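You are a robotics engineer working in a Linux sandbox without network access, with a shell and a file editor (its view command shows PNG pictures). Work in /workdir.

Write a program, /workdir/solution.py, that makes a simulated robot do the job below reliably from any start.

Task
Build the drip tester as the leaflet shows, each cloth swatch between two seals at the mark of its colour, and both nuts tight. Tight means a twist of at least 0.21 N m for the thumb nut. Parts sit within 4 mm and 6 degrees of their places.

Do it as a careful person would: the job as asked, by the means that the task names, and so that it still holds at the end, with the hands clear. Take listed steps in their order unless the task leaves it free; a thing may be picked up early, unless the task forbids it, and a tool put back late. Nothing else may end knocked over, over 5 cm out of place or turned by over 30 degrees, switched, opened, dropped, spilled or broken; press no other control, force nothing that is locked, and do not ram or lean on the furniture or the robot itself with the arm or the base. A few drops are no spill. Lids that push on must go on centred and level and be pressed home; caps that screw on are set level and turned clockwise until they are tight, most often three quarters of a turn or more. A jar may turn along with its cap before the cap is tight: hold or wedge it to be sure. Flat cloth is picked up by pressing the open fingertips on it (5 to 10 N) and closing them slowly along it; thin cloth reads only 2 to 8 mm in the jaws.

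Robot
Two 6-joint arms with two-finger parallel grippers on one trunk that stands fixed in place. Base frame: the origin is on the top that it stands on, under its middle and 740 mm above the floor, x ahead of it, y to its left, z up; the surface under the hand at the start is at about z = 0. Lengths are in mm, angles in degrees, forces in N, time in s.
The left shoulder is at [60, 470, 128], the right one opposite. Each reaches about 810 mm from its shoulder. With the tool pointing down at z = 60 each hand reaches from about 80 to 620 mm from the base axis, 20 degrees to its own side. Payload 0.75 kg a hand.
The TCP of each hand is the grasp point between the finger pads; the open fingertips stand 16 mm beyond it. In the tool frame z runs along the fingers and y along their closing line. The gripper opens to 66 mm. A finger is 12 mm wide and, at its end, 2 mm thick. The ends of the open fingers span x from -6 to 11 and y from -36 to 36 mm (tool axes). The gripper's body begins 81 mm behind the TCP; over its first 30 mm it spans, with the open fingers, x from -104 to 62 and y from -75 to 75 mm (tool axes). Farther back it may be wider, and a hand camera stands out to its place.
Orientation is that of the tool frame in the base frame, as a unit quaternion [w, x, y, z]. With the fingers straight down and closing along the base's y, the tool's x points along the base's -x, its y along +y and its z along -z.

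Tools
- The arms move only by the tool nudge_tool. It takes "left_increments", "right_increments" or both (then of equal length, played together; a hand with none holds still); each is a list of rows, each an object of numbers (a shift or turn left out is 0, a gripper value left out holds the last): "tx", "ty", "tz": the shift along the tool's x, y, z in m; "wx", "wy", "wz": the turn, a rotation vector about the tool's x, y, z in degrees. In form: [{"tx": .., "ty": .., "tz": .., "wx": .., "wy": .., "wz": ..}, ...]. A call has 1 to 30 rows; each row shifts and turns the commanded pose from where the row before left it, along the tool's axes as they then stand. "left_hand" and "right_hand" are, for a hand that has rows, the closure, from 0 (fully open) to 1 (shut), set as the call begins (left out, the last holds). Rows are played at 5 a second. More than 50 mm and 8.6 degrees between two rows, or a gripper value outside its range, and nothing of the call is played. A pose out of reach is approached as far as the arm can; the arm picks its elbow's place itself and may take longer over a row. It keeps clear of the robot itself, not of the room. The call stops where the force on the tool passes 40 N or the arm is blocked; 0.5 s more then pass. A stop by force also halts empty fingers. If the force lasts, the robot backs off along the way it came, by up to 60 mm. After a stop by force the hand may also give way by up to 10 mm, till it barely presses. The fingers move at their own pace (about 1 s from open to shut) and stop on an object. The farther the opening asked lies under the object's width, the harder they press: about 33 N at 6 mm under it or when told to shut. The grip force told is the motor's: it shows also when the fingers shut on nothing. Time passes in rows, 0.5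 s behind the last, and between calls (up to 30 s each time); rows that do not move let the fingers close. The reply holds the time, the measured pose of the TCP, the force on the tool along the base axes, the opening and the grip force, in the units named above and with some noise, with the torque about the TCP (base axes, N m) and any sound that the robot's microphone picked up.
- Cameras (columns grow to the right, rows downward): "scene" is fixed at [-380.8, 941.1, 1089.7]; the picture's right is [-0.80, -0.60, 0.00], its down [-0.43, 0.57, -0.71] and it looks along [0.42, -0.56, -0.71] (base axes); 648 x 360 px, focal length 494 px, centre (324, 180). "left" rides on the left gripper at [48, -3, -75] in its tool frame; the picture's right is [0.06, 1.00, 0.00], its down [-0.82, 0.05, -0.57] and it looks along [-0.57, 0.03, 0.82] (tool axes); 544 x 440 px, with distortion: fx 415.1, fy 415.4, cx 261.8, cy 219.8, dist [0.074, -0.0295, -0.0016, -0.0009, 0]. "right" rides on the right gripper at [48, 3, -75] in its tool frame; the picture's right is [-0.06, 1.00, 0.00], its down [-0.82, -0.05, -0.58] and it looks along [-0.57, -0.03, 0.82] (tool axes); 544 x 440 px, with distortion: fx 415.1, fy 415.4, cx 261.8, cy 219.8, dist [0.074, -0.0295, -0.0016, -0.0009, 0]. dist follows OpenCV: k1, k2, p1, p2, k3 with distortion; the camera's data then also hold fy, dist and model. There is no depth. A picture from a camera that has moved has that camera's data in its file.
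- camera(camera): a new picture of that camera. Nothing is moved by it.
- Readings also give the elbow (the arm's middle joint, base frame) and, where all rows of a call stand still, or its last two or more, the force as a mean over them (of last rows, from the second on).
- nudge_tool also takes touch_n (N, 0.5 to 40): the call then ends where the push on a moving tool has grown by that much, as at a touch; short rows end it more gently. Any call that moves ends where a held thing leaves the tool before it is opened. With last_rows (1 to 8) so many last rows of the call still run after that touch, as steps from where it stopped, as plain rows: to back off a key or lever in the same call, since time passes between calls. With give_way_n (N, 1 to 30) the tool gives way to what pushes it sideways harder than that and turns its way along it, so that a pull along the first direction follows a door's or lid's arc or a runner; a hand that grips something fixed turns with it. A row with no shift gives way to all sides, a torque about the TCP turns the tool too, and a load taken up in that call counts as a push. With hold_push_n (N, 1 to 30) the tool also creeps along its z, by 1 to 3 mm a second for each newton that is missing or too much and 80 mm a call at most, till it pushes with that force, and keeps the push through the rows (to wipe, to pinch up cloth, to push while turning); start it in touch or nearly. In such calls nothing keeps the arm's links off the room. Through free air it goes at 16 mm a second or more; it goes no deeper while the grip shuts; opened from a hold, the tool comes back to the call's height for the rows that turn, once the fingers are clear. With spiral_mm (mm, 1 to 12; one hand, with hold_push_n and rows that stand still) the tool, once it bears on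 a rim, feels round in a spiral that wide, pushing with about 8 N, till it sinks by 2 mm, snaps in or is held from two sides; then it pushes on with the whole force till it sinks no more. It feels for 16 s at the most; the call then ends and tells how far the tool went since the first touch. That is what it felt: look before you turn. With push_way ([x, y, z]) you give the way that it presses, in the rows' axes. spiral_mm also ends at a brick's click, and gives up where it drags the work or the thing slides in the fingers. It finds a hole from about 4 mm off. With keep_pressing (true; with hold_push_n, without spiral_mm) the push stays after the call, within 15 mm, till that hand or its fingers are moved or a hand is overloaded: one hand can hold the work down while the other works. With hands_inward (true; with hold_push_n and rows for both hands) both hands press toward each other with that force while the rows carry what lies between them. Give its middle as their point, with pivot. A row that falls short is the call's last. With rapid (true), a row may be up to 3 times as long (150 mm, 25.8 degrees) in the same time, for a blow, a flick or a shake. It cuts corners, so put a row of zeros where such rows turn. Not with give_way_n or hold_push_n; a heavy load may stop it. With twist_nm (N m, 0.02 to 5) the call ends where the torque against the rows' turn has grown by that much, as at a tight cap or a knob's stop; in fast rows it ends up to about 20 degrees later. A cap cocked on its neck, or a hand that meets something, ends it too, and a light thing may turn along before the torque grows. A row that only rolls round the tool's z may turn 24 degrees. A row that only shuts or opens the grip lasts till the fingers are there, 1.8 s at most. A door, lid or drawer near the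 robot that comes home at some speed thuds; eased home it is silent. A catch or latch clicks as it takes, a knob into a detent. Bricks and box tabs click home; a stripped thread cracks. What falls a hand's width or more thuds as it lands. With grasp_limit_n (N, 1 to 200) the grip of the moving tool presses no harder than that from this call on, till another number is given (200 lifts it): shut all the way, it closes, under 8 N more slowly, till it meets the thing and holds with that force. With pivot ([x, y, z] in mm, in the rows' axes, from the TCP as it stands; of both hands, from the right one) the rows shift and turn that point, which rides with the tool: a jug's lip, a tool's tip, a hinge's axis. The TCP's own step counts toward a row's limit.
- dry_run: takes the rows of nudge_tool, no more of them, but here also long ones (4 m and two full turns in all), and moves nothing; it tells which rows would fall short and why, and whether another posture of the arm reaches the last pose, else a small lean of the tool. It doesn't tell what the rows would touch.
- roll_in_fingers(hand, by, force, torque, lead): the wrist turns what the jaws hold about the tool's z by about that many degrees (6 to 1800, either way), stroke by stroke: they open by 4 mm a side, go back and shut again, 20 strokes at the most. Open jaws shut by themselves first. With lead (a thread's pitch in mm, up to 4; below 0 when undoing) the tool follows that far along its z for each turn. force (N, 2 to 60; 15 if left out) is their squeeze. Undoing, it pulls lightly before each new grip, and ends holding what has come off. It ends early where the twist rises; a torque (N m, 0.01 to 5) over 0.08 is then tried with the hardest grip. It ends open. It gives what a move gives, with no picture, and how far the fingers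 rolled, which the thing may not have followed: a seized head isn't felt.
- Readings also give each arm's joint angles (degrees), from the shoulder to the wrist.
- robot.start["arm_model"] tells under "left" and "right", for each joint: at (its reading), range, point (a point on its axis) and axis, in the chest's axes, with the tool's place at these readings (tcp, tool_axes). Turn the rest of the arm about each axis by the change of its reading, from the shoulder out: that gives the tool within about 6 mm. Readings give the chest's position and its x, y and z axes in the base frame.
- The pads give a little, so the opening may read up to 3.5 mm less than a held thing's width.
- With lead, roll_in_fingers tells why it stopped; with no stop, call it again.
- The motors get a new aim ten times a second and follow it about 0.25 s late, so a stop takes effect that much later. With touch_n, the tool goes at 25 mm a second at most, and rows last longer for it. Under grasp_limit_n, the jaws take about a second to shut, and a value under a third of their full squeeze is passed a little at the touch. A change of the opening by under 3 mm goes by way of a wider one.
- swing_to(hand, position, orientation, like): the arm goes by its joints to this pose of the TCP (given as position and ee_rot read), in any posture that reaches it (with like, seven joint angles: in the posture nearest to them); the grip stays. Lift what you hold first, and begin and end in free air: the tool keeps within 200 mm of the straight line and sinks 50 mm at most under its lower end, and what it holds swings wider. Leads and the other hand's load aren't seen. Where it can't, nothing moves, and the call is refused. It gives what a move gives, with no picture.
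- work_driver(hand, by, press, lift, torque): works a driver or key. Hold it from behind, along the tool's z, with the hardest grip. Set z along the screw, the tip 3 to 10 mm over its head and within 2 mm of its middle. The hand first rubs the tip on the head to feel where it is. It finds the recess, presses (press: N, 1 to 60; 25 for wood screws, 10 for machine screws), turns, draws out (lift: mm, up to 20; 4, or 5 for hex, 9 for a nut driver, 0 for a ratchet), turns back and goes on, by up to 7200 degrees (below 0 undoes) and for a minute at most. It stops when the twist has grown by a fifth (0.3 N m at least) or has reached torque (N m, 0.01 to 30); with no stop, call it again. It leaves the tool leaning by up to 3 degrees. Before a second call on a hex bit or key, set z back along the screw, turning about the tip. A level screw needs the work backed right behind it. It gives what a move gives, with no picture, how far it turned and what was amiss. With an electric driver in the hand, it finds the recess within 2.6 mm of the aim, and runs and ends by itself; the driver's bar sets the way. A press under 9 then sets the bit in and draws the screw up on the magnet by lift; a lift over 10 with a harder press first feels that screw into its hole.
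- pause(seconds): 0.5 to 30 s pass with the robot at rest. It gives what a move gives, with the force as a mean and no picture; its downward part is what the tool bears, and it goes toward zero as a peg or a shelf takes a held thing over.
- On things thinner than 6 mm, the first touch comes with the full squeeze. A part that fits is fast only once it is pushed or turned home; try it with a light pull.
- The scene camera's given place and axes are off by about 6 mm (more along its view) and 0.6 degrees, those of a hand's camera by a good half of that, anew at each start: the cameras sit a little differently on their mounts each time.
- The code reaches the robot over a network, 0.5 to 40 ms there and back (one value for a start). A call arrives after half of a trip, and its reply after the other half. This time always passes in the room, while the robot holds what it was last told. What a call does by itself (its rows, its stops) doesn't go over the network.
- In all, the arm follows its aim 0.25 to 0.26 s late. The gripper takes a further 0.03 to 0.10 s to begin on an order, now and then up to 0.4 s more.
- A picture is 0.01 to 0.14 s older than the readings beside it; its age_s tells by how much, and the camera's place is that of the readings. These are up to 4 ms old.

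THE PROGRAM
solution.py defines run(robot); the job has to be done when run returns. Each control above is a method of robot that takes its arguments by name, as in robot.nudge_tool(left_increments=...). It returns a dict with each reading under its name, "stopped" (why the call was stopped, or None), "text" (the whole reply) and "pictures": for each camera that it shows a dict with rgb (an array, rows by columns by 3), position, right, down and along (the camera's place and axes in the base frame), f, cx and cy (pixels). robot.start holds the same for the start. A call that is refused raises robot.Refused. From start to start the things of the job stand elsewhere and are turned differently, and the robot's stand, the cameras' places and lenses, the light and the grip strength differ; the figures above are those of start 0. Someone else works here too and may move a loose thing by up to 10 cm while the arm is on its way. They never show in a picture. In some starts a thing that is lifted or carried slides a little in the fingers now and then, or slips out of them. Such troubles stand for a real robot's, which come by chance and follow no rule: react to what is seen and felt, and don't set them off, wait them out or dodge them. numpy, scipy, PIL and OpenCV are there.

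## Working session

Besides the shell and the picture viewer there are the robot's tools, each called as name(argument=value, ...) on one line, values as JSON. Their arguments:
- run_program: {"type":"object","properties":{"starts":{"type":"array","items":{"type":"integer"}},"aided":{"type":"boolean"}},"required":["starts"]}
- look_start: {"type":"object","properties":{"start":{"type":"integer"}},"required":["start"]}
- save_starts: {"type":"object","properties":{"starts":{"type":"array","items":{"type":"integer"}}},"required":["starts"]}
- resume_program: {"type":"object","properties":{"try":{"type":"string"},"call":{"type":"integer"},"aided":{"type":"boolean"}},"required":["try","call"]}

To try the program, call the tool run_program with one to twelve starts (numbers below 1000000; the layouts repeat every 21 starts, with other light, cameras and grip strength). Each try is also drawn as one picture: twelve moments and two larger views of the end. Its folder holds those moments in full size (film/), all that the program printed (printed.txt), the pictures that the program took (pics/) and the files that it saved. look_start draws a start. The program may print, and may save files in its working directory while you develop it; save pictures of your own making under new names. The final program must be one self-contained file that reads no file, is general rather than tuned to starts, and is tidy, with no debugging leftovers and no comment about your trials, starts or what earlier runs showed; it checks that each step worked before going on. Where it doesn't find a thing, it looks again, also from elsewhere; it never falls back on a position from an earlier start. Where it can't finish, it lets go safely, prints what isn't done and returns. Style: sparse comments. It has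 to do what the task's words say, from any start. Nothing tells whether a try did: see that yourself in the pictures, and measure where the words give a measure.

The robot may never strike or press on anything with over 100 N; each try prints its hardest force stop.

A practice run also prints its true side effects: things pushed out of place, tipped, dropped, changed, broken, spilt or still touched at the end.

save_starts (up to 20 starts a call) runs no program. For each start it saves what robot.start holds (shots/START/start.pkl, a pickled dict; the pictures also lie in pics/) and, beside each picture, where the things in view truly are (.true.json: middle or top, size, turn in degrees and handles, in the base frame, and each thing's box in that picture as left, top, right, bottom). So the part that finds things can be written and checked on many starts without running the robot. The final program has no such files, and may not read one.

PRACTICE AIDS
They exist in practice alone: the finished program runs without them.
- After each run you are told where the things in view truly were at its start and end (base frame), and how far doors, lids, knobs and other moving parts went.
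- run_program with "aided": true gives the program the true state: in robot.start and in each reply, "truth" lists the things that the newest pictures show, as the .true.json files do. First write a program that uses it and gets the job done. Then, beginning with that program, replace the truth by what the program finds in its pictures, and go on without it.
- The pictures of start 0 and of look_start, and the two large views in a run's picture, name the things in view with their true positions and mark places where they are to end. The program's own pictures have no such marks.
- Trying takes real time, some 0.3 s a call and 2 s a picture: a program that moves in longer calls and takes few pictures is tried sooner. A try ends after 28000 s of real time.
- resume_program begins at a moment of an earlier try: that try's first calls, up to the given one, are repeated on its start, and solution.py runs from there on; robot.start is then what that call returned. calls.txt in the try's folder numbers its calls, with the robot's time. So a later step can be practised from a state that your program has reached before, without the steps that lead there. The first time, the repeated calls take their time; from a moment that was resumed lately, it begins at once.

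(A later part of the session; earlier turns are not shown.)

```bash
cd /workdir && cat src/h_job.py
```

```text
# --------------------------------------------------------------------- job

SURVEY = [(400, 82), (400, 58), (400, 34), (400, 10), (400, -14), (150, -20), (150, 25), (150, 70)]
STROKE, TWIST, THREAD = 163.0, 0.26, 8.0
PATIENCE = 20


class Seat:
    """Where a thing belongs on its support, or on the table. It is guided over the last `depth` mm."""

    def __init__(self, kind, under, place, depth=0.0, play=2.0):
        self.kind, self.under, self.place, self.depth, self.play = kind, under, place, depth, play
        self.thing, self.done, self.guides = None, False, ()

    @property
    def support(self):
        return self.under.thing if isinstance(self.under, Seat) else self.under

    @property
    def pose(self):
        pose = self.support.pose @ self.place if self.support else self.place
        if self.guides:
            a, b = (apply(inv(pose) @ seat.thing.pose, seat.kind.height * UP) * [1, 1, 0] for seat in self.guides)
            pose = pose @ frame((a + b) / 2, rot_z(heading(b - a)))
        return pose

    def holds(self, thing):
        relative = inv(self.pose) @ thing.pose
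        return (norm(relative[:2, 3]) < 3.5 and tipping(relative) < 7
                and -5 < relative[2, 3] < 4 + THREAD * (self.kind is NUT))

    def take(self, thing):
        """From now on the thing is believed to sit here; a nut has yet to be screwed down."""
        tipped = tipping(self.place)
        turn = 0.3 * (tipped > 1 or not self.kind.round)
        if not self.support:
            thing.put(None, self.place @ inv(self.kind.resting(tipped)), self.kind.resting(self.kind.rest_near(tipped)),
                      [2, 2, 0, 0, 0, 6 * turn] + ASKEW * (not self.kind.at_rest(self.place)))
        elif self.support.kind is BLOCK:
            thing.put(None, self.pose, frame(), [2, 2, 1, 3, 3, 0])
        elif self.kind is NUT:
            thing.put(self.support, shifted(self.place, THREAD * UP), frame(), [0.4, 0.4, 3, 0.3, 0.3, 0])
        else:
            thing.put(self.support, self.place, frame(), np.array([0.7, 0.7, 0.3, 0.5, 0.5, turn]) * self.play)
        self.thing, self.done, thing.askew, thing.views = thing, self.kind is not NUT, False, []


def quarter_turns(pose):
    return round(tipping(pose) / 90)


def seats_at(kind, point, quarters):
    """Seats on the table for a thing that stands, lies on its side, or stands on its head."""
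    yaws = [heading(shoulder - point) + flip for shoulder in SHOULDER.values() for flip in (0, 180)] if quarters == 1 else [0]
    return [Seat(kind, None, frame(point * [1, 1, 0], rot_z(yaw)) @ kind.resting(90 * quarters)) for yaw in yaws]


def seats_on(under, kinds, x, z, entry, play):
    return [Seat(kind, under, frame([end * x, 0, z]), entry - z, play) for kind, end in zip(kinds, ENDS)]


def leaflet_steps(base):
    lower = seats_on(base, [LOWER], 0, FLOOR + 50, ROD_TOP, 1.7)
    upper = seats_on(base, [UPPER], 0, FLOOR + 84.5, ROD_TOP, 1.6)
    tubes = seats_on(upper[0], [TUBE] * 2, STATION, 10, 28, 1.3)
    yoke = seats_on(upper[0], [YOKE], 0, 120, 130, 1.0)
    yoke[0].guides = tubes
    return [seats_on(base, [SLEEVE] * 2, ROD, FLOOR, ROD_TOP, 1.3),
            seats_on(base, [CUP] * 2, STATION, FLOOR + 1, FLOOR + 5, 2.0),
            lower,
            seats_on(lower[0], [SEAL] * 2, STATION, 10, 29.7, 0.7),
            seats_on(lower[0], [BLUE_HOOP, ORANGE_HOOP], STATION, 18, 29.7, 0.7),
            seats_on(lower[0], [SEAL] * 2, STATION, 26, 29.7, 0.7),
            upper,
            seats_on(base, [NUT] * 2, ROD, FLOOR + 95, ROD_TOP, 1.0),
            tubes,
            yoke,
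            seats_on(yoke[0], [FUNNEL] * 2, STATION, 1.5, 17, 2.0)]


class Job:
    def __init__(self, robot):
        self.world, self.steps = World(), None
        self.arms = [Arm(robot, self.world.belief, name) for name in SIDE]
        self.working, self.view, self.slipped = None, None, None
        self.shunted, self.baffled = collections.Counter(), False

    # Moving and looking

    def rest_pose(self, arm, radius=300, inward=0, tilt=0):
        azimuth = SIDE[arm.name] * inward
        return tool_pose(SHOULDER[arm.name] * [1, 1, 0] + rot_z(azimuth) @ [radius, 0, 260], azimuth, tilt)

    def look(self, arm):
        self.view = arm.picture()
        self.world.see(self.view)

    def travel(self, arm, pose, opening=OPEN):
        if self.working not in (arm, None):
            self.park()
        self.working = arm
        goal = arm.joints_for(pose)
        if goal is None:
            raise Trouble("out of reach")
        if not arm.aim_known:
            arm.renew_aim()
        arm.follow(route(arm, Room(self.world), goal), **({} if arm.held else arm.closure(opening)))

    def park(self):
        if self.working:
            self.travel(self.working, self.rest_pose(self.working))
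        self.working = None
        for arm in self.arms:
            arm.verdicts = {key: text for key, text in arm.verdicts.items() if "other arm" not in text}

    def survey(self):
        views = []
        for arm in self.arms:
            arm.renew_aim()
            arm.follow([inverse(arm.name, self.rest_pose(arm))])
        for arm in self.arms:
            taken = []
            for radius, inward in SURVEY:
                arm.follow([inverse(arm.name, self.rest_pose(arm, radius, inward, -13))])
                taken.append(arm.picture())
            arm.follow([inverse(arm.name, self.rest_pose(arm))])
            self.world.calibrate(arm, taken)
            views += taken
        postures = [arm.q for arm in self.arms]
        self.world.survey(views)
        for arm, q in zip(self.arms, postures):
            arm.q = q

    def examine(self, point, tried):
        """Looks down on a point, from a pose unlike those already tried."""
        ways = []
        for arm, tilt, turn, height in itertools.product(self.arms, (0, -20, 20, 40), (0, -40, 40, -80, 80), (220, 290)):
            rotation = tool_pose(point, heading(point - SHOULDER[arm.name]) + turn, tilt)[:3, :3]
            sight = rotation @ [-0.42, 0, 0.9]
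            pose = frame(point + sight * (height - 0.5 * point[2]) / sight[2], rotation)
            cost = strain(arm.joints_for(pose))
            if cost is not None and all(norm(pose[:3, 3] - other[:3, 3]) > 60 for other in tried):
                cost += abs(tilt) / 20 + abs(turn) / 40 + height / 100 + (arm is not self.working) + 4 * bool(arm.held)
                ways.append((cost + 5 * self.world.hiding(apply(pose, MOUNT[arm.name][:3, 3]), point), arm, pose))
        room = Room(self.world)
        for _, arm, pose in sorted(ways, key=lambda way: way[0]):
            if room.admits(arm, pose, 30, arm.width) and arm.allowed(pose):
                tried.append(pose)
                try:
                    self.travel(arm, pose)
                except Trouble:
                    return self.recover()
                return self.look(arm)

    def search(self, kinds, rounds):
        """Looks round where things of these kinds were last seen, then so many times all over the table."""
        gone = [thing for kind in kinds for thing in self.world.all_of(kind) if thing.lost]
        places = [thing.pose[:3, 3] * [1, 1, 0] for thing in gone]
        points = [place + rot_z(turn) @ [far, 0, 0] for far, turn in
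                  [(0, 0), (90, 0), (90, 120), (90, 240), (0, 0), (140, 60), (140, 180), (140, 300)] for place in places]
        grid = [np.array([x, y, 0.0]) for x in (60, 250, 440, 620) for y in range(-600, 601, 200)]
        points += sorted(grid, key=lambda point: min([norm(point - place) for place in places] or [point[1]])) * rounds
        tried = []
        for point in [*points, None]:
            for thing in self.world.things:
                for _ in range(3):
                    if thing.kind in kinds and thing.doubtful:
                        self.examine(thing.centre, tried)
            if point is None or not set(kinds) & set(self.world.missing()):
                break
            for thing in gone:
                thing.askew = thing.askew or thing.lost and len(tried) > 3 and thing.kind.width > 0
            self.examine(point, tried)

    def peek(self, arm, hover, thing, tried):
        """Looks past what the hand holds at the thing under it."""
        room, ways = Room(self.world), []
        for back, aside in itertools.product((0, 60, 120), (-70, 0, 70)):
            pose = shifted(hover, rot_z(heading(hover[:3, 0])) @ [back, aside, 5])
            if (back, aside) not in tried and room.admits(arm, pose, 15, arm.width) and arm.allowed(pose):
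                insight = self.world.insight(self.view, arm.joints_for(pose), thing)
                ways.append((np.hypot(back, aside) / 10 - min(insight, 40), back, aside, pose))
        if ways:
            _, back, aside, pose = cheapest(ways)
            tried.append((back, aside))
            self.travel(arm, pose)
            self.look(arm)

    # Handling

    def pick(self, thing, transfer):
        arm, kind, thing.views = transfer.arm, thing.kind, []
        clear = overlap(kind, transfer.relative)

        def target(back):
            return backed(thing.pose @ frame(rotation=rot_z(transfer.turn)) @ inv(transfer.relative), back)

        planned = target(0)
        self.world.failed.append(planned)
        for move, back in ((lambda pose: self.travel(arm, pose, opening_for(transfer.width)), HOVER), (arm.straight, 8)):
            move(target(clear + back))
            self.look(arm)
            if thing.lost or norm(step_between(planned, target(0)) / np.repeat([18, 12], 3)) > 1:
                raise Trouble(f"the {kind.name} is not where it was")
        arm.straight(target(clear + 2), stride=5)
        arm.settle(target(clear + 2), PAD, [1.8, 1.8, 4, 2, 2, 2])
        arm.straight(target(0), stride=8)
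        arm.settle(target(0), PAD, [2, 2, 1.5, 2, 2, 2], tries=2)
        if norm(arm.miss(target(0), PAD)[:3]) > 6:
            raise Trouble(f"the fingers don't get to the {kind.name}")
        relative = inv(arm.pose) @ thing.pose
        arm.jaws(0)
        if not arm.grips(transfer.width):
            if not thing.parent:
                thing.set_loose(lost=True)
            raise Trouble(f"the fingers missed the {kind.name}")
        self.world.failed.pop()
        relative[1, 3] -= apply(relative @ inv(transfer.relative), PAD)[1]
        thing.put(arm, frame(PAD), frame(-PAD) @ relative, np.multiply([1, 0.3, 1, 1, 2, 1], 1 + thing.askew))
        arm.held, arm.span = thing, transfer.width
        for pose in Room(self.world).way_out(arm):
            arm.straight(pose)

    def place(self, arm, seat):
        thing, kind, support = arm.held, arm.held.kind, seat.support
        turn = seat_turn(arm, Room(self.world), seat)[1]
        if turn is None:
            raise Trouble(f"no way to set the {kind.name} down")
        start, offset, peeks = seat.pose, np.zeros(3), [(0, 0)]

        def target(rise):
            return shifted(seat.pose @ frame(rotation=rot_z(turn)), rise * UP + offset) @ inv(thing.pose) @ arm.pose

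        def check():
            if support and (support.root.lost or norm(seat.pose[:3, 3] - start[:3, 3]) > 20):
                raise Trouble(f"the {support.root.kind.name} is not where it was")

        self.travel(arm, target(seat.depth + LIFT))
        self.look(arm)
        check()
        hidden = support and ((support.root.agreement or 0) < 0.7 or self.world.insight(self.view, arm.q, support.root) < 6)
        across = 1.1 if support else 3
        tolerances = [across, across, 4, 1.5, 1.5, 8 if kind.round else across / (kind.high[0] * DEG)]
        entered = max(seat.depth - 8, -3)
        for attempt in range(7):
            if support and (attempt in (2, 5) or hidden and not attempt):
                arm.straight(target(seat.depth + LIFT))
                self.peek(arm, target(seat.depth + LIFT), support.root, peeks)
                check()
                self.travel(arm, target(seat.depth + LIFT))
            arm.straight(target(seat.depth + 11))
            self.look(arm)
            check()
            offset = rot_z(90 * attempt) @ [max(seat.play, 1.3) * (attempt > 2), 0, 0]
            arm.straight(target(seat.depth + 4), stride=5)
            arm.settle(target(seat.depth + 4), arm.load[1][:3, 3], tolerances)
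            log("  homed", arm.miss(target(seat.depth + 4), arm.load[1][:3, 3]).round(2))
            arm.straight(target(entered), stride=4, touching=True)
            log("  rise", apply(inv(seat.pose), thing.pose[:3, 3]), entered)
            if thing.pose[2, 3] - seat.pose[2, 3] < (max(entered + 5, 2.3) if support else 6):
                break
        else:
            self.world.failed.append(target(0))
            arm.straight(target(seat.depth + LIFT))
            raise Trouble(f"the {kind.name} does not go in")
        offset = np.zeros(3)
        if entered > -3 and kind is not NUT:
            arm.straight(target(-3), stride=10, touching=True)
            log("  deep", apply(inv(seat.pose), thing.pose[:3, 3]))
        self.release(arm, seat)

    def release(self, arm, seat):
        thing, clear = arm.held, overlap(*arm.load)
        arm.relax()
        arm.jaws(arm.span + 6)
        arm.held = None
        seat.take(thing)
        if seat.support and thing.kind is NUT:
            return self.screw_down(arm, seat)
        arm.straight(backed(arm.pose, clear + HOVER))
        self.look(arm)

    def confirm(self, seat):
        """Checks by sight that a thing sits in its seat; if it doesn't, the seat is open again."""
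        thing, tried = seat.thing, []
        for looks_left in (2, 1, 0):
            gone = thing.agreement is not None and thing.agreement < 0.3
            if not gone and seat.holds(thing):
                return
            if looks_left:
                self.examine(seat.pose[:3, 3], tried)
        thing.set_loose(lost=gone)
        seat.thing, seat.done = None, False
        raise Trouble(f"the {seat.kind.name} does not sit in its place")

    def screw_down(self, arm, seat):
        """Runs a nut down its rod in long strokes, then turns it slowly till it is tight."""
        opening, ahead = opening_for(NUT.width), SIDE[arm.name]

        def over(tips, yaw=None, x=0.0):
            yaw = heading(-arm.pose[:3, 0]) if yaw is None else yaw
            return tool_pose(apply(seat.pose, (16 + tips) * UP), yaw) @ frame([-x, 0, 0])

        def come_down(yaw, x):
            arm.jaws(opening)
            arm.straight(shifted(arm.pose, 20 * UP))
            self.travel(arm, over(28, yaw, x), opening)
            self.look(arm)
            for tips, stride in ((17, 12), (4.5, 5)):
                arm.straight(over(tips, yaw, x), stride)
                arm.settle(over(tips, yaw, x), PAD, [1.5, 1.5, 1.5 + tips / 8, 1.5, 1.5, 9])

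        outward = heading(seat.pose[:3, 3] - SHOULDER[arm.name])
        arm.jaws(opening)
        for _ in range(14):
            arm.roll(-ahead * STROKE, 23.5, opening)
            arm.settle(over(5.5), PAD, [1.8, 1.8, 2.5, 1.5, 1.5, 9])
            seated = arm.roll(ahead * STROKE, 23.5, 0, twist_nm=0.15)
            log("  stroke", seated, arm.q[5], arm.width, apply(inv(arm.pose), seat.pose[:3, 3]))
            if seated:
                break
            if not arm.grips(NUT.width):
                come_down(outward, 0)
        seat.thing.put(seat.support, seat.place, frame(), [0.4, 0.4, 2, 0.3, 0.3, 0])
        for twist in np.linspace(TWIST, 0.22, 4):
            come_down(outward + 30, 2.5)
            tight = arm.roll(arm.aim[5] + ahead * 60, 3, 0, twist_nm=twist, pivot=[2.5, 0, 0]) and arm.grips(NUT.width)
            log("  tight", tight, twist, arm.q[5], arm.width, apply(inv(arm.pose), seat.pose[:3, 3]))
            if tight:
                break
        arm.jaws(opening)
        arm.straight(shifted(arm.pose, 35 * UP))
        self.look(arm)
        if not tight:
            raise Trouble("the nut is not tight")
        seat.done = True

    def push(self, thing):
        """Pushes a thing that can't be gripped out of its corner; tells whether there was a way to."""
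        for _, arm, start, shift in sorted(pushes(self.arms, self.world, thing), key=lambda way: way[0]):
            if arm.allowed(start) and arm.allowed(shifted(start, shift)):
                break
        else:
            return False
        self.world.failed.append(start)
        planned = thing.centre
        self.travel(arm, shifted(start, 70 * UP))
        self.look(arm)
        if thing.lost or norm(thing.centre - planned) > 12:
            return True
        start = shifted(start, thing.centre - planned)
        arm.jaws(0)
        arm.straight(shifted(start, 30 * UP))
        arm.settle(shifted(start, 30 * UP), PAD, [2, 2, 2, 2, 2, 2])
        arm.straight(start, stride=6)
        thing.anchor = shifted(thing.anchor, shift)
        thing.set_loose(lost=True)
        self.slipped = thing
        arm.straight(shifted(start, shift), stride=6, touching=True)
        arm.straight(shifted(arm.pose, 40 * UP - 10 * shift / norm(shift)))
        return True

    def recover(self):
        """Finds out whether the hand still holds its thing, and gets it clear."""
        arm = self.working
        if arm is None:
            return
        if arm.held and not arm.grips(arm.span):
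            arm.held.set_loose(lost=True)
            self.slipped, arm.held = arm.held, None
        if not arm.held:
            arm.jaws(arm.width + 10)
        if Room(self.world).clearance(arm, arm.pose, arm.q, arm.width, arm.load) < 15:
            for pose in [backed(arm.pose, 45)] * (not arm.held) + [shifted(arm.pose, 30 * UP), backed(arm.pose, 20)]:
                with contextlib.suppress(Trouble):
                    return arm.straight(pose)

    # Choosing

    def loose(self, kind):
        return [thing for thing in self.world.all_of(kind) if not thing.lost and not thing.parent]

    def spots(self, thing, room, badness, count=5):
        """Free places to set a thing down, the best first."""
        kind, base = thing.kind, self.world.all_of(BASE)[0]
        turned = rot_z(0 if kind.round else heading(base.pose[:3, 0]))
        ranked = []
        for point in sorted((np.array([x, y, 0.0]) for x in range(60, 620, 20) for y in range(-600, 601, 20)), key=badness):
            place = frame(point, turned)
            gap = room.gap_around(kind, place) if self.world.on_table(apply(place, kind.shape.cloud), 30) else 0
            if gap > 12:
                ranked.append((badness(point) + 3 * max(0, 45 - gap), place))
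            if len(ranked) == 20 * count:
                break
        places = []
        for _, place in sorted(ranked, key=lambda pair: pair[0]):
            if len(places) < count and all(norm(place[:3, 3] - other[:3, 3]) > 35 for other in places):
                places.append(place)
        holes = [seat for block in self.loose(BLOCK) for seat in seats_on(block, [FUNNEL] * 2, STATION, 10.5, 26, 2.0)]
        wanted = kind is FUNNEL and (thing.parent or all(norm((seat.pose - thing.pose)[:3, 3]) > 8 for seat in holes))
        holes = [seat for seat in holes if wanted and room.gap_around(kind, seat.pose, above=30) > 5]
        tipped = [seat for quarters in range(1, quarter_turns(thing.pose) * kind.round + 1) for place in places[:4]
                  for seat in seats_at(kind, place[:3, 3], quarters) if room.gap_around(kind, seat.pose) > 12]
        return holes + [Seat(kind, None, place) for place in places] + tipped

    def spots_near(self, thing, room, count=5):
        here = thing.pose[:3, 3]
        return self.spots(thing, room, lambda p: abs(norm(p - here) - 130) / 3
                          + abs(min(norm(p - shoulder) for shoulder in SHOULDER.values()) - 400) / 2, count)

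    def ways_to(self, thing, seat, room):
        """Moves (cost, thing, transfer, seat) that take a thing to its seat or to a place on the way."""
        kind, tipped = thing.kind, tipping(thing.pose) > 30
        way = functools.partial(best_transfer, self.arms, room, kind)
        transfer = way(thing.pose, seat)
        yield transfer.cost, thing, transfer, seat
        spots = self.spots(thing, room, lambda p: max(norm(p - s) for s in SHOULDER.values()) + max(0, 170 - norm(p)))
        spots += self.spots_near(thing, room) if tipped else []
        for quarters in range(3):
            least = np.inf
            for spot in spots:
                transfer = way(thing.pose, spot) if quarter_turns(spot.pose) == quarters else Transfer()
                if transfer.arm and quarters:
                    onward = 3 + 2 * quarters + min(way(spot.pose, after).cost
                                                    for after in seats_at(kind, spot.pose[:3, 3], quarters - 1)) / 3
                elif transfer.arm:
                    onward = min(way(spot.pose, seat).cost, 5 if tipped else np.inf) + 3 * (kind is FUNNEL and not spot.support)
                else:
                    continue
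                least = min(least, transfer.cost + onward)
                yield 4 + transfer.cost / 2 + onward, thing, transfer, spot
            if least < 16:
                break

    def choose_top(self, thing, seat):
        """Either end of a lying thing with like ends will do for its top; takes the handier one."""
        offsets, costs = [thing.offset, thing.offset @ frame(thing.kind.height * UP, rot_y(180))], []
        for thing.offset in offsets:
            costs.append(cheapest(self.ways_to(thing, seat, Room(self.world, [thing])))[0])
        thing.offset = offsets[np.argmin(costs)]

    def next_move(self, seats):
        """The thing to take, how, and where to: its seat, a place on the way, or out of another's way."""
        base = self.world.all_of(BASE)[0]
        options = [(thing, seat) for seat in seats for thing in self.loose(seat.kind)]
        options = [(thing, seat) for thing, seat in options if shadow_gap(BASE, base.pose, thing.pose[None, :3, 3]) < 10] or options
        for thing, seat in dict(options).items():
            if thing.kind in REVERSIBLE and tipping(thing.pose) > 60:
                self.choose_top(thing, seat)
        ways = [self.ways_to(thing, seat, Room(self.world, [thing])) for thing, seat in options]
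        best = cheapest([next(way) for way in ways])
        if best[0] > 9:
            best = cheapest([best, *itertools.chain(*ways)])
        if best[0] < 16:
            return best[1:]
        hindrances = []
        for (thing, seat), kind in itertools.product(options, KINDS):
            for other in self.loose(kind) if kind.width else ():
                gap = min(shadow_gap(thing.kind, pose, apply(other.pose, kind.shape.cloud)) for pose in (thing.pose, seat.pose))
                if other is not thing and gap < 30 + kind.height / 2 and self.shunted[other] < 2:
                    cost = cheapest(self.ways_to(thing, seat, Room(self.world, [thing, other])))[0]
                    hindrances.append((min(cost, 40) + gap / 20, other))
        for cost, other in sorted(hindrances, key=lambda pair: pair[0]):
            room = Room(self.world, [other])
            for spot in self.spots_near(other, room) if cost + 5 < best[0] else ():
                transfer = best_transfer(self.arms, room, other.kind, other.pose, spot)
                if transfer.arm:
                    self.shunted[other] += 1
                    return other, transfer, spot
        if best[0] < np.inf:
            return best[1:]
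        self.dislodge([other for cost, other in hindrances if cost < 16] + list(dict(options)))
        raise Trouble(f"the {seats[0].kind.name} can't be got at")

    def dislodge(self, things):
        """Takes a better look at things that can't be got at or, if that was done last time, pushes one."""
        self.baffled = not self.baffled
        if self.baffled or not any(self.push(thing) for thing in things):
            tried = []
            for thing in 2 * things:
                self.examine(thing.centre, tried)

    def put_down(self, arm, seats):
        """Takes what a hand holds to one of the seats, or else to a free place."""
        room = Room(self.world)
        own = [seat for seat in seats if seat.kind is arm.held.kind and not seat.thing]
        cost, seat = cheapest([(np.inf, None)] + [(seat_turn(arm, room, seat)[0], seat) for seat in own])
        if cost == np.inf:
            spots = [spot for spot in self.spots_near(arm.held, room, 25) if seats or not spot.support]
            cost, seat = cheapest([(seat_turn(arm, room, spot)[0] + k / 4, spot) for k, spot in enumerate(spots)])
        self.place(arm, seat)

    def find(self, kind):
        self.search([kind], rounds=0 if self.loose(kind) else 2)
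        if not self.loose(kind):
            raise Defeat(f"no {kind.name} is to be found")

    def review(self, step):
        """After a fall, finds what has fallen and checks that it has upset nothing."""
        kind, self.slipped = self.slipped.kind, None
        self.search([kind], rounds=0)
        below = [] if any(seat.thing for seat in step) else self.steps[self.steps.index(step) - 1]
        for seat in below + step:
            if seat.done and seat.kind is not NUT:
                self.examine(seat.pose[:3, 3], [])
                self.confirm(seat)

    def advance(self, step, afresh):
        """Makes one move toward filling the seats of a step."""
        self.find(BASE)
        seats = self.world.seats = [seat for seat in step if not seat.done]
        if self.slipped:
            return self.review(step)
        for arm in self.arms:
            if arm.held:
                return self.put_down(arm, [] if afresh else seats)
        for seat in seats:
            if seat.thing:
                return self.screw_down(min(self.arms, key=lambda arm: norm(seat.pose[:3, 3] - SHOULDER[arm.name])), seat)
        for kind in dict.fromkeys(seat.kind for seat in seats):
            self.find(kind)
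        for seat in seats:
            for thing in filter(seat.holds, self.loose(seat.kind)):
                return seat.take(thing)
        thing, transfer, seat = self.next_move(seats)
        self.pick(thing, transfer)
        self.place(transfer.arm, seat)

    def build(self):
        if not self.steps:
            self.survey()
            self.search([kind for kind in KINDS if kind is not BLOCK], rounds=1)
            self.find(BASE)
            self.steps = leaflet_steps(self.loose(BASE)[0])
        moves, troubles = collections.Counter(), collections.defaultdict(list)
        while undone := [number for number, step in enumerate(self.steps) if not all(seat.done for seat in step)]:
            number, step = undone[0], self.steps[undone[0]]
            moves[number] += 1
            if moves[number] > PATIENCE:
                raise Defeat("; ".join(dict.fromkeys(troubles[number])) or "too many moves")
            try:
                self.advance(step, afresh=len(troubles[number]) % 2 == 0)
                for seat in step:
                    if seat.done and seat.kind is not NUT:
                        self.confirm(seat)
            except MISHAPS as trouble:
                print(f"Trying again: {trouble}.")
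                troubles[number].append(str(trouble))
                self.recover()

    def withdraw(self):
        """Sets down whatever is held, and takes the hands out of the way."""
        for _ in range(4):
            try:
                for arm in self.arms:
                    if arm.held:
                        self.put_down(arm, [])
                return self.park()
            except MISHAPS:
                self.recover()
        for arm in self.arms:
            if arm.held:
                lowest = apply(arm.held.pose, arm.held.kind.shape.points)[:, 2].min()
                with contextlib.suppress(Trouble):
                    arm.straight(shifted(arm.pose, -lowest * UP), stride=4, touching=True, touch_n=6)
                arm.jaws(OPEN)
                arm.held = None
                self.recover()


def run(robot):
    job = Job(robot)
    try:
        job.build()
    except (Defeat, *MISHAPS) as reason:
        undone = [seat.kind.name for step in job.steps or () for seat in step if not seat.done]
        print(f"Not finished: {reason}. Still to be built in: {', '.join(undone) or 'all parts'}.")
    job.withdraw()
```

```bash
cd /workdir && cat src/e_world.py
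```

```text
# ------------------------------------------------------------------- world

LEANS = (15, 35, 70)
ASKEW = np.array([6, 6, 3, 5, 5, 6])


def on_sight(eye, point, height):
    """Where the line from the eye through a point has this height."""
    return eye + (point - eye) * (eye[2] - height) / (eye[2] - point[2])


class World:
    """The things that have been seen so far."""

    def __init__(self):
        self.belief, self.things, self.spare, self.table = Belief(), [], None, None
        self.surveyed, self.wariness, self.failed, self.seats = False, 0.0, [], []

    def all_of(self, kind):
        return [thing for thing in self.things if thing.kind is kind]

    def missing(self):
        return [kind for kind in KINDS if sum(not thing.lost for thing in self.all_of(kind)) < kind.count]

    def astray(self, kind):
        """Whether a part of this kind has gone from its place, and may now lie on its side."""
        return self.surveyed and kind.width > 0 and any(thing.lost for thing in self.all_of(kind))

    def fallen(self, kind):
        """Whether a part of this kind has gone that may now lie anyhow and on anything."""
        return self.astray(kind) and any(thing.lost and thing.askew for thing in self.all_of(kind))

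    def scene(self, view, first=None):
        shown = [first] * (first is not None) + [
            t for t in self.things if t is not first and (not t.root.lost or first and t.root is first.root)]
        return [(thing.kind.shape, thing.pose) for thing in shown] + view.arm.fingers + FIXTURES + [(self.table, frame())]

    def edges(self, view, thing):
        """The edges that a thing shows, with those of all that is built on it, in its own frame."""
        pieces = []
        for member in [thing] + [t for t in self.things if t.root is thing and t is not thing]:
            points, tangents, sides = visible_edges(view, view.arm.camera, self.scene(view, member))
            relative = inv(thing.pose) @ member.pose
            pieces.append((apply(relative, points), tangents @ relative[:3, :3].T, sides))
        return [np.vstack(piece) for piece in zip(*pieces)]

    def insight(self, view, q, thing):
        """How much of a thing's outline, in its worst direction, the camera would see at these joint readings."""
        before, view.arm.q = view.arm.q, q
        _, tangents, sides = self.edges(view, thing)
        view.arm.q = before
        level = tangents[DISTINCT[tuple(sides.T)], :2]
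        return np.linalg.eigvalsh(level.T @ level)[0]

    def calibrate(self, arm, views):
        """Finds the table's colour and, from the fingers' outline, how the camera sits on its mount."""
        colours = np.vstack([view.image[::6, ::6].reshape(-1, 3) for view in views])
        warm = (colours[:, 1] > 70) & (colours[:, 0] > 1.12 * colours[:, 2])
        arm.table = table_colour(colours, np.median(colours[warm if warm.mean() > 0.2 else ...], axis=0))
        blend = copy.copy(views[0])
        blend.image = np.median([view.image for view in views], axis=0)
        blend.grade(arm.table)
        pieces = [line(*(FINGER_OUTLINE[[k, k + 1]] + [0, views[0].width / 2, 0])[::side] * [1, side, 1], spacing)
                  for side in ENDS for k, spacing in ((0, 1.5), (2, 0.7), (3, 1.5))]
        points, tangents = (np.vstack(a) for a in zip(*pieces))
        edges = points, tangents, np.tile([MIRROR, BLACK], (len(points), 1))
        fingers = Thing(self.belief, None)
        fingers.put(arm, frame(), frame(), np.zeros(6))
        trials = []
        for depth in (0, -5, 5, -10, 10, -15, 15):
            self.belief.x[arm.mount] = [0, 0, depth, 0, 0, 0]
            fit = Fit(blend, fingers)
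            fit.slide(edges)
            fit.settle(edges)
            fit.settle(edges)
            trials.append((fit.agreement - 0.005 * abs(depth), fit, self.belief.x))
            fit.reject()
        _, fit, found = max(trials, key=lambda trial: trial[0])
        self.belief.x = found
        if fit.agreement > 0.5:
            fit.accept()
        else:
            self.belief.x[arm.mount] = 0

    def see(self, view, sought=()):
        """Brings the belief up to date with a picture, and looks for what is sought or missing."""
        arm = view.arm
        arm.q, arm.width = view.q, view.width
        arm.age()
        arm.table = (arm.table + table_colour(view.image[::6, ::6].reshape(-1, 3), arm.table)) / 2
        view.grade(arm.table)
        for thing in self.things:
            thing.agreement = None
            self.belief.loosen(thing.slot, self.freedom(thing) * (0.12 if thing is arm.held else 0.015 + 0.4 * (thing.kind is LEAFLET)))
        camera = arm.camera
        shown = {thing: view.shows(view.project(camera, apply(thing.pose, thing.kind.shape.cloud))).sum()
                 / norm(thing.pose[:3, 3] - camera[:3, 3]) for thing in self.things if not thing.root.lost}
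        for thing in sorted(shown, key=lambda t: (t is not arm.held, t.kind is LEAFLET, t.root is not t, -shown[t])):
            if shown[thing] and not thing.root.lost and norm(thing.pose[:3, 3] - camera[:3, 3]) < 650 + thing.kind.high[0]:
                self.track(view, thing)
                if thing.doubtful:
                    self.reconsider(view, thing)
        self.discover(view, [kind for kind in KINDS if kind in sought or kind in self.missing()])
        for thing in self.things:
            if thing.askew and not thing.parent and not thing.lost:
                thing.surface()
        view.suits = None

    def freedom(self, thing):
        """How far a thing may have been knocked, along and about the axes of its anchor."""
        turn = int(1 < tipping(thing.offset) < 179 or not thing.kind.round)
        if isinstance(thing.parent, Hand):
            return np.array([4, 0.7, 4, 1.5, 8, 2])
        if thing.parent:
            return np.array([2, 2, 1.5, 1.5, 1.5, turn])
        if thing.askew or thing.kind is FUNNEL:
            return ASKEW
        return np.array([6, 6, 0, 0, 0, 3 * turn])

    def match(self, view, thing, edges):
        fit = Fit(view, thing, alone=thing.kind is LEAFLET)
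        before = view.project(view.arm.camera, apply(thing.pose, edges[0]))
        fit.slide(edges)
        fit.settle(edges)
        if np.abs(view.project(view.arm.camera, apply(thing.pose, edges[0])) - before).max(initial=0) > 5:
            fit.settle(self.edges(view, thing))
        return fit

    def track(self, view, thing):
        """Fits a thing where it is believed to be; only a clearly better fit may move it farther."""
        edges = self.edges(view, thing)
        if DISTINCT[tuple(edges[2].T)].sum() < 8:
            return
        fit = self.match(view, thing, edges)
        tight = fit.agreement if fit.count >= 8 and fit.surprise() < 5 else 0
        if tight >= 0.85:
            return fit.accept()
        found, cov = self.belief.x, self.belief.cov.copy()
        large = not (thing.kind.round or thing.parent)
        for leeway in (1, 5) if large else (1,):
            fit.reject()
            self.belief.loosen(thing.slot, self.freedom(thing) * leeway)
            loose = self.match(view, thing, edges)
            telling = loose.count >= 50 and loose.agreement >= 0.75 and loose.vagueness() < 2 if large else loose.count >= 14
            if telling and loose.agreement >= max(0.6, tight + 0.12):
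                return loose.accept()
        self.belief.x, self.belief.cov = found, cov
        if tight >= 0.5:
            return fit.accept()
        fit.reject()
        thing.agreement = fit.agreement
        near = np.median(norm(apply(thing.pose, edges[0]) - view.arm.camera[:3, 3], axis=1)) < 500
        if not thing.parent and near and fit.agreement < 0.3 and (large or self.exposure(view, thing) > 0.3):
            filling = self.filling(view, thing)
            mirrors_table = thing.kind is SLEEVE and filling > 0.55
            thing.lost = bool(fit.count >= (60 if large else 20) and not mirrors_table or fit.count >= 14 and filling < 0.25)

    def reconsider(self, view, thing):
        """Chooses anew how a fallen thing lies, by this picture and the earlier ones together."""
        kind, askew, agreement, eye = thing.kind, thing.askew, thing.agreement, view.arm.camera[:3, 3]
        if self.exposure(view, thing) < 0.4 or any(norm(eye - other.arm.camera[:3, 3]) < 45 for other in thing.views):
            return
        thing.lost = thing.askew = True
        level = frame(thing.pose[:3, 3] * [1, 1, 0], rot_z(heading(thing.pose[:3, 0]))), frame(), [8, 8, 0, 0, 0, 3]
        seeds = [(thing.hinge, thing.offset, ASKEW)] + (self.round_seeds(view, kind, thing.centre) if kind.round else [level])
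        if not self.adopt(view, kind, seeds, np.logical_or(*self.unexplained(view))) and (agreement is None or agreement > 0.5):
            thing.lost, thing.askew, thing.agreement = False, askew, agreement

    def hiding(self, eye, point):
        """How much of the ground round a point is hidden from an eye."""
        rays = point + circle(0, 0, 20, 0)[0] - eye
        lengths = norm(rays, axis=1)
        scene = [(t.kind.shape, t.pose) for t in self.things if not t.root.lost and not isinstance(t.parent, Hand)]
        return np.mean(cast(scene + FIXTURES, eye, rays / lengths[:, None])[0] < lengths - 45)

    def unexplained(self, view):
        """The pixels that should show the bare table, and those that don't look as they should."""
        camera, (width, height) = view.arm.camera, view.size
        pixels = np.mgrid[1.5:width:4, 1.5:height:4].T
        scene = self.scene(view)
        ranges, materials, owners = cast(scene, camera[:3, 3], view.rays(camera, pixels.reshape(-1, 2)))
        printed = np.array([shape is LEAFLET.shape for shape, _ in scene])[owners]
        expected = cv2.resize(np.where((ranges > 700) | printed, VAGUE, materials).reshape(pixels.shape[:2]).astype(np.uint8),
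                              (width, height), interpolation=cv2.INTER_NEAREST)
        odd = (np.take_along_axis(view.suits, expected[None], 0)[0] < 128).astype(np.uint8)
        return (cv2.erode((expected == TABLE).astype(np.uint8), np.ones((5, 5))) > 0,
                cv2.morphologyEx(odd, cv2.MORPH_OPEN, np.ones((5, 5))) > 0)

    def discover(self, view, kinds):
        bare, odd = self.unexplained(view) if kinds else (None, None)
        for kind in kinds:
            while kind.round or kind in self.missing():
                where = bare | odd if self.fallen(kind) else bare
                if not any(self.adopt(view, kind, seeds, where) for seeds in self.candidates(view, kind, where)):
                    break
                bare, odd = self.unexplained(view)

    def candidates(self, view, kind, where):
        """For each patch of the kind's colour, poses from which to start a fit."""
        eye, size, fallen = view.arm.camera[:3, 3], kind.high - kind.low, self.fallen(kind)
        patches = cv2.morphologyEx(((view.suits[kind.colour] > 128) & where).astype(np.uint8), cv2.MORPH_OPEN, np.ones((2, 2)))
        _, labels, stats, _ = cv2.connectedComponentsWithStats(cv2.morphologyEx(patches, cv2.MORPH_CLOSE, np.ones((3, 3))))
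        by_table = cv2.dilate(view.suits[TABLE], np.ones((7, 7))) > 200

        def dropped(mask, height):
            return view.dropped(np.argwhere(mask)[:, ::-1], height)

        for seat in self.seats:
            if fallen and seat.kind is kind and not seat.thing and view.shows(view.project(view.arm.camera, seat.pose[:3, 3])):
                yield [(seat.pose, frame(), ASKEW / 2)]
        for label in 1 + np.argsort(-stats[1:, cv2.CC_STAT_AREA])[:8]:
            if stats[label, cv2.CC_STAT_AREA] < 25:
                break
            patch = labels == label
            level = kind.middle(0) if kind.round else 7 * (kind is not LEAFLET)
            middle = dropped(patch, level).mean(0)
            area = stats[label, cv2.CC_STAT_AREA] * (norm(middle - eye) / view.lens[0, 0])**2
            if area < 0.15 * min(size[0] * size[1], 40000) or area > (4 + 4 * fallen) * size[0] * max(size[1:]):
                continue
            if kind.round:
                yield self.round_seeds(view, kind, middle)
            else:
                yield [seed for floor in ((0, 10, 25, 50, 80, 110) if fallen else (0,)) for seed in self.straight_seeds(
                    kind, on_sight(eye, middle, level + floor), dropped(patch & by_table, level + floor), floor)]

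    def floors(self, view, kind, middle, rise):
        """The heights of the surfaces that may bear a thing whose middle, `rise` above them, is seen at `middle`."""
        heights, above = np.arange(4, 280, 4), 1e5 * UP
        rays = (on_sight(view.arm.camera[:3, 3], middle, heights[:, None, None] + rise)
                + circle(0, 0, 0.4 * kind.width, 0)[0][::3] - above)
        scene = [(thing.kind.shape, thing.pose) for thing in self.things if not thing.root.lost and not isinstance(thing.parent, Hand)]
        rays /= norm(rays, axis=2, keepdims=True)
        tops = (above[2] + rays[..., 2] * cast(scene, above, rays.reshape(-1, 3))[0].reshape(rays.shape[:2])).max(1)
        return list(tops[np.abs(tops - heights) <= 2])

    def round_seeds(self, view, kind, middle):
        seeds, fallen = [], self.fallen(kind)
        rests = kind.rests if self.astray(kind) else kind.rests[:kind is FUNNEL]
        for tipped in (0, *rests, *LEANS * fallen):
            sideways, rise, sigma = 0 < tipped < 180, kind.middle(tipped), 5 + 0.15 * kind.height
            others = self.floors(view, kind, middle, rise) if fallen else [SEAL.height] * (kind is FUNNEL and not tipped)
            for floor in [0, *others]:
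                free = bool(floor or tipped in LEANS or kind is FUNNEL)
                place = on_sight(view.arm.camera[:3, 3], middle, floor + rise) - rise * UP
                sigmas = [sigma, sigma, 2.5 * free, (2 + 3 * fallen) * free, (4 + 3 * fallen) * free, 10 * sideways]
                seeds += [(frame(place, rot_z(yaw)), kind.resting(tipped), sigmas)
                          for yaw in range(0, 360, 20 if tipped > 45 else 60)[:None if sideways else 1]]
        return seeds

    def straight_seeds(self, kind, middle, rim, floor):
        """Lays a long side of the kind along the straightest stretches of the patch's rim."""
        seeds = []
        for _ in range(2):
            if len(rim) < 20:
                break
            normals = np.array([rot_z(angle)[1] for angle in range(0, 180, 2)])
            levels = ((rim - middle) @ normals.T / 4).round()
            tallies = [np.unique(column, return_counts=True) for column in levels.T]
            best = np.argmax([counts.max() for _, counts in tallies])
            on_line = np.abs(levels[:, best] - tallies[best][0][tallies[best][1].argmax()]) < 1.5
            inward = normals[best] * np.sign((middle - rim[on_line].mean(0)) @ normals[best])
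            along = rim[on_line] @ np.cross(inward, UP)
            centre = (rim[on_line][along.argmin()] + rim[on_line][along.argmax()]) / 2 - kind.low[1] * inward
            sigma = max(2 * kind.high[0] - np.ptp(along), 0) / 5 + 5
            sigmas = [sigma, 5, 10, 8, 6, 3] if floor else [sigma, 5, 0, 0, 0, 3]
            seeds += [(frame([*centre[:2], floor], rot_z(heading(inward) - 90 + flip)), frame(), sigmas)
                      for flip in ((0, 180) if kind is BASE else (0,))]
            rim = rim[~on_line]
        return seeds

    def adopt(self, view, kind, seeds, where):
        """Takes the best of the seeds for a thing of this kind, if the pictures bear it out."""
        if not seeds:
            return False
        lost, fallen = [thing for thing in self.all_of(kind) if thing.lost], self.fallen(kind)
        self.spare = self.spare or Thing(self.belief, kind)
        thing = min(lost, key=lambda t: norm(t.pose[:3, 3] - seeds[0][0][:3, 3])) if lost else self.spare
        thing.kind = kind
        earlier = thing.views[-2:] if norm((thing.pose - seeds[0][0])[:2, 3]) < 40 + kind.height / 2 else []
        before = self.belief.x.copy(), self.belief.cov.copy(), thing.anchor, thing.offset, thing.lost
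        trials = []
        glossy = kind is SLEEVE and any(anchor[2, 3] > 10 for anchor, _, _ in seeds)
        for (anchor, offset, sigmas), leeway in itertools.product(seeds, (1, 0.15) if glossy else (1,)):
            thing.put(None, anchor, offset, np.multiply(sigmas, [leeway, leeway, 0, 0, 0, 0]))
            score = self.slid(view, thing) + (self.filling(view, thing, where) if glossy else 0)
            trials.append((score, thing.hinge, offset, sigmas))
        fits, families = [], collections.Counter()
        for score, anchor, offset, sigmas in sorted(trials, key=lambda trial: -trial[0] - 0.1 * (trial[3][2] < 1)):
            family = round(tipping(offset)), round(anchor[2, 3]), heading(anchor[:3, 0]) // 90 * fallen
            if score > 0.3 and families[family] < 3 - 2 * fallen and families.total() < 3 + 12 * self.astray(kind):
                families[family] += 1
                thing.put(None, anchor, offset, np.maximum(sigmas, [15, 15, 0, 0, 0, 0]))
                fit = self.settled(view, thing)
                if self.convincing(view, fit, where):
                    merit = self.merit(fit, earlier) + 0.1 * (sigmas[2] < 1) + 0.05 * kind.at_rest(thing.pose)
                    fits += [(merit, thing.hinge, offset, sigmas)] * (not fallen or self.borne(thing))
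        if not fits:
            self.belief.x, self.belief.cov, thing.anchor, thing.offset, thing.lost = before
            return False
        _, anchor, offset, sigmas = max(fits, key=lambda fit: fit[0])
        thing.put(None, anchor, offset, np.multiply(sigmas, [0, 0, 1, 1, 1, 4]) + [60, 60, 0, 0, 0, 0])
        thing.askew, upset = bool(sigmas[2]), fallen or self.surveyed and tipping(offset) > 0
        self.settled(view, thing, alone=kind is LEAFLET).accept()
        thing.views = (earlier + [view.frozen()]) * bool(upset)
        if thing is self.spare:
            self.things.append(thing)
            self.spare = None
        return True

    def slid(self, view, thing):
        raised = thing.hinge[2, 3] > 10
        scene = self.scene(view, thing) if raised else [(thing.kind.shape, thing.pose), (self.table, frame())]
        return Fit(view, thing, alone=True).slide(visible_edges(view, view.arm.camera, scene, everywhere=True))

    def settled(self, view, thing, alone=True):
        fit = Fit(view, thing, alone)
        if thing.kind.round or not alone:
            fit.unsettled = fit.spread * 1e-4
        for _ in range(1 + alone):
            fit.settle(self.edges(view, thing))
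        return fit

    def merit(self, fit, earlier):
        """How well a fit does in its own picture and, carried on from there, in earlier ones."""
        fits, thing = [fit], fit.thing
        for view in earlier:
            fits[-1].accept()
            thing.lost = True
            self.belief.loosen(thing.slot, [1.5, 1.5, 0, 0, 0, 0])
            fits.append(self.match(view, thing, self.edges(view, thing)))
        return np.mean([fit.agreement + fit.evidence() / 200 * thing.kind.round for fit in fits])

    def borne(self, thing):
        """Whether a thing can lie like this: at rest on the table, or against something else."""
        points = apply(thing.pose, thing.kind.shape.cloud)
        lowest = points[:, 2].min()
        resting = lowest < 6 and thing.kind.at_rest(thing.pose)
        gaps = [outside(other.kind.planes, apply(inv(other.pose), points)).min() for other in self.things if other is not thing]
        gaps += [norm((points - pose[:3, 3])[:, :2], axis=1).min() - shape.points[:, 0].max() for shape, pose in FIXTURES]
        return bool(lowest > -7 and (resting or min(gaps) < 6))

    def convincing(self, view, fit, where):
        thing, kind, fallen = fit.thing, fit.thing.kind, self.fallen(fit.thing.kind)
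        if fit.agreement < (0.6 if fallen else 0.7) or fit.count < 12 or fit.vagueness() > 3.5:
            return False
        needed = 0.1 if kind is LEAFLET else 0.6 if kind.round and not self.astray(kind) else 0.35
        centre = thing.centre
        crowded = norm(centre[:2]) < 55 or not fallen and any(
            outside(other.kind.planes, apply(inv(other.pose), [centre]))[0] < -3
            for other in self.things if not other.lost and not other.parent)
        reach = min(norm(centre - shoulder) for shoulder in SHOULDER.values())
        sensible = thing.pose[0, 1] > 0.8 if kind is LEAFLET else reach < 650 and not self.behind_leaflet(centre)
        placed = sensible and self.on_table(centre, 10 if fallen else 25)
        return (placed and not crowded and self.exposure(view, thing) > needed + self.wariness
                and self.filling(view, thing) > 0.5 + self.wariness and (not fallen or self.filling(view, thing, where) > 0.3))

    def exposure(self, view, thing):
        """The share of a thing's edges that is in the picture and not hidden by something else."""
        seen = visible_edges(view, view.arm.camera, self.scene(view, thing))[0]
        whole = visible_edges(view, view.arm.camera, [(thing.kind.shape, thing.pose), (self.table, frame())], everywhere=True)[0]
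        return len(seen) / max(len(whole), 1)

    def filling(self, view, thing, where=None):
        """How well the pixels that the thing covers have its colours; with `where`, only those in that mask count for it."""
        camera = view.arm.camera
        corners = np.clip(view.project(camera, apply(thing.pose, thing.kind.shape.cloud)), BORDER, view.size - BORDER)
        pixels = np.stack(np.meshgrid(*np.linspace(corners.min(0), corners.max(0), 24).T), -1).reshape(-1, 2).astype(int)
        _, materials, owners = cast(self.scene(view, thing), camera[:3, 3], view.rays(camera, pixels))
        own = (owners == 0) & (materials != MIRROR)
        counted = own if where is None else own & where[pixels[:, 1], pixels[:, 0]]
        return view.suit(materials[counted], pixels[counted]).sum() / max(own.sum(), 1)

    def on_table(self, points, margin):
        return outside(self.table.prisms[0][0], np.atleast_2d(points) * [1, 1, 0] - 100 * UP).max() < -margin

    def behind_leaflet(self, point):
        places = [apply(inv(leaflet.pose), point) for leaflet in self.all_of(LEAFLET) if not leaflet.lost]
        return any(abs(x) < LEAFLET.high[0] + 12 and y > 15 for x, y, _ in places)

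    def outline_table(self, views):
        corners = []
        for view in views:
            view.arm.q = view.q
            view.grade(view.arm.table)
            bare = cv2.erode((view.suits[TABLE] > 240).astype(np.uint8), np.ones((5, 5)))
            _, labels, stats, _ = cv2.connectedComponentsWithStats(bare)
            pixels = np.argwhere((bare > 0) & (stats[labels, cv2.CC_STAT_AREA] > 8000))[::7, ::-1]
            spots = view.dropped(pixels, 0)
            corners.append(spots[norm(spots - view.arm.camera[:3, 3], axis=1) < 700])
            view.suits = None
        outline = cv2.boxPoints(cv2.minAreaRect(np.vstack(corners)[:, :2].astype(np.float32)))
        self.table = convex(np.array([[x, y, z] for x, y in outline for z in (-200, -0.05)]), TABLE)

    @property
    def wall(self):
        """The plane of the table's far edge."""
        return max(self.table.prisms[0][0], key=lambda plane: plane[0])[None]

    def survey(self, views):
        """Finds the table and what is on it; that also shows the arms' errors, and so the table's true outline."""
        self.outline_table(views)
        for self.wariness, order in ((0.2, 1), (0.1, -1), (0.0, 1)):
            for view in views[::order]:
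                self.see(view, KINDS)
                for thing in self.things:
                    thing.credit += 0 if thing.agreement is None else thing.agreement - 0.65
                self.things = [thing for thing in self.things if thing.credit > -1.5]
        found = sorted((thing for thing in self.things if not thing.lost), key=lambda thing: -thing.credit)
        self.things = [thing for kind in KINDS for thing in [t for t in found if t.kind is kind][:kind.count]]
        self.outline_table(views)
        self.surveyed = True
```

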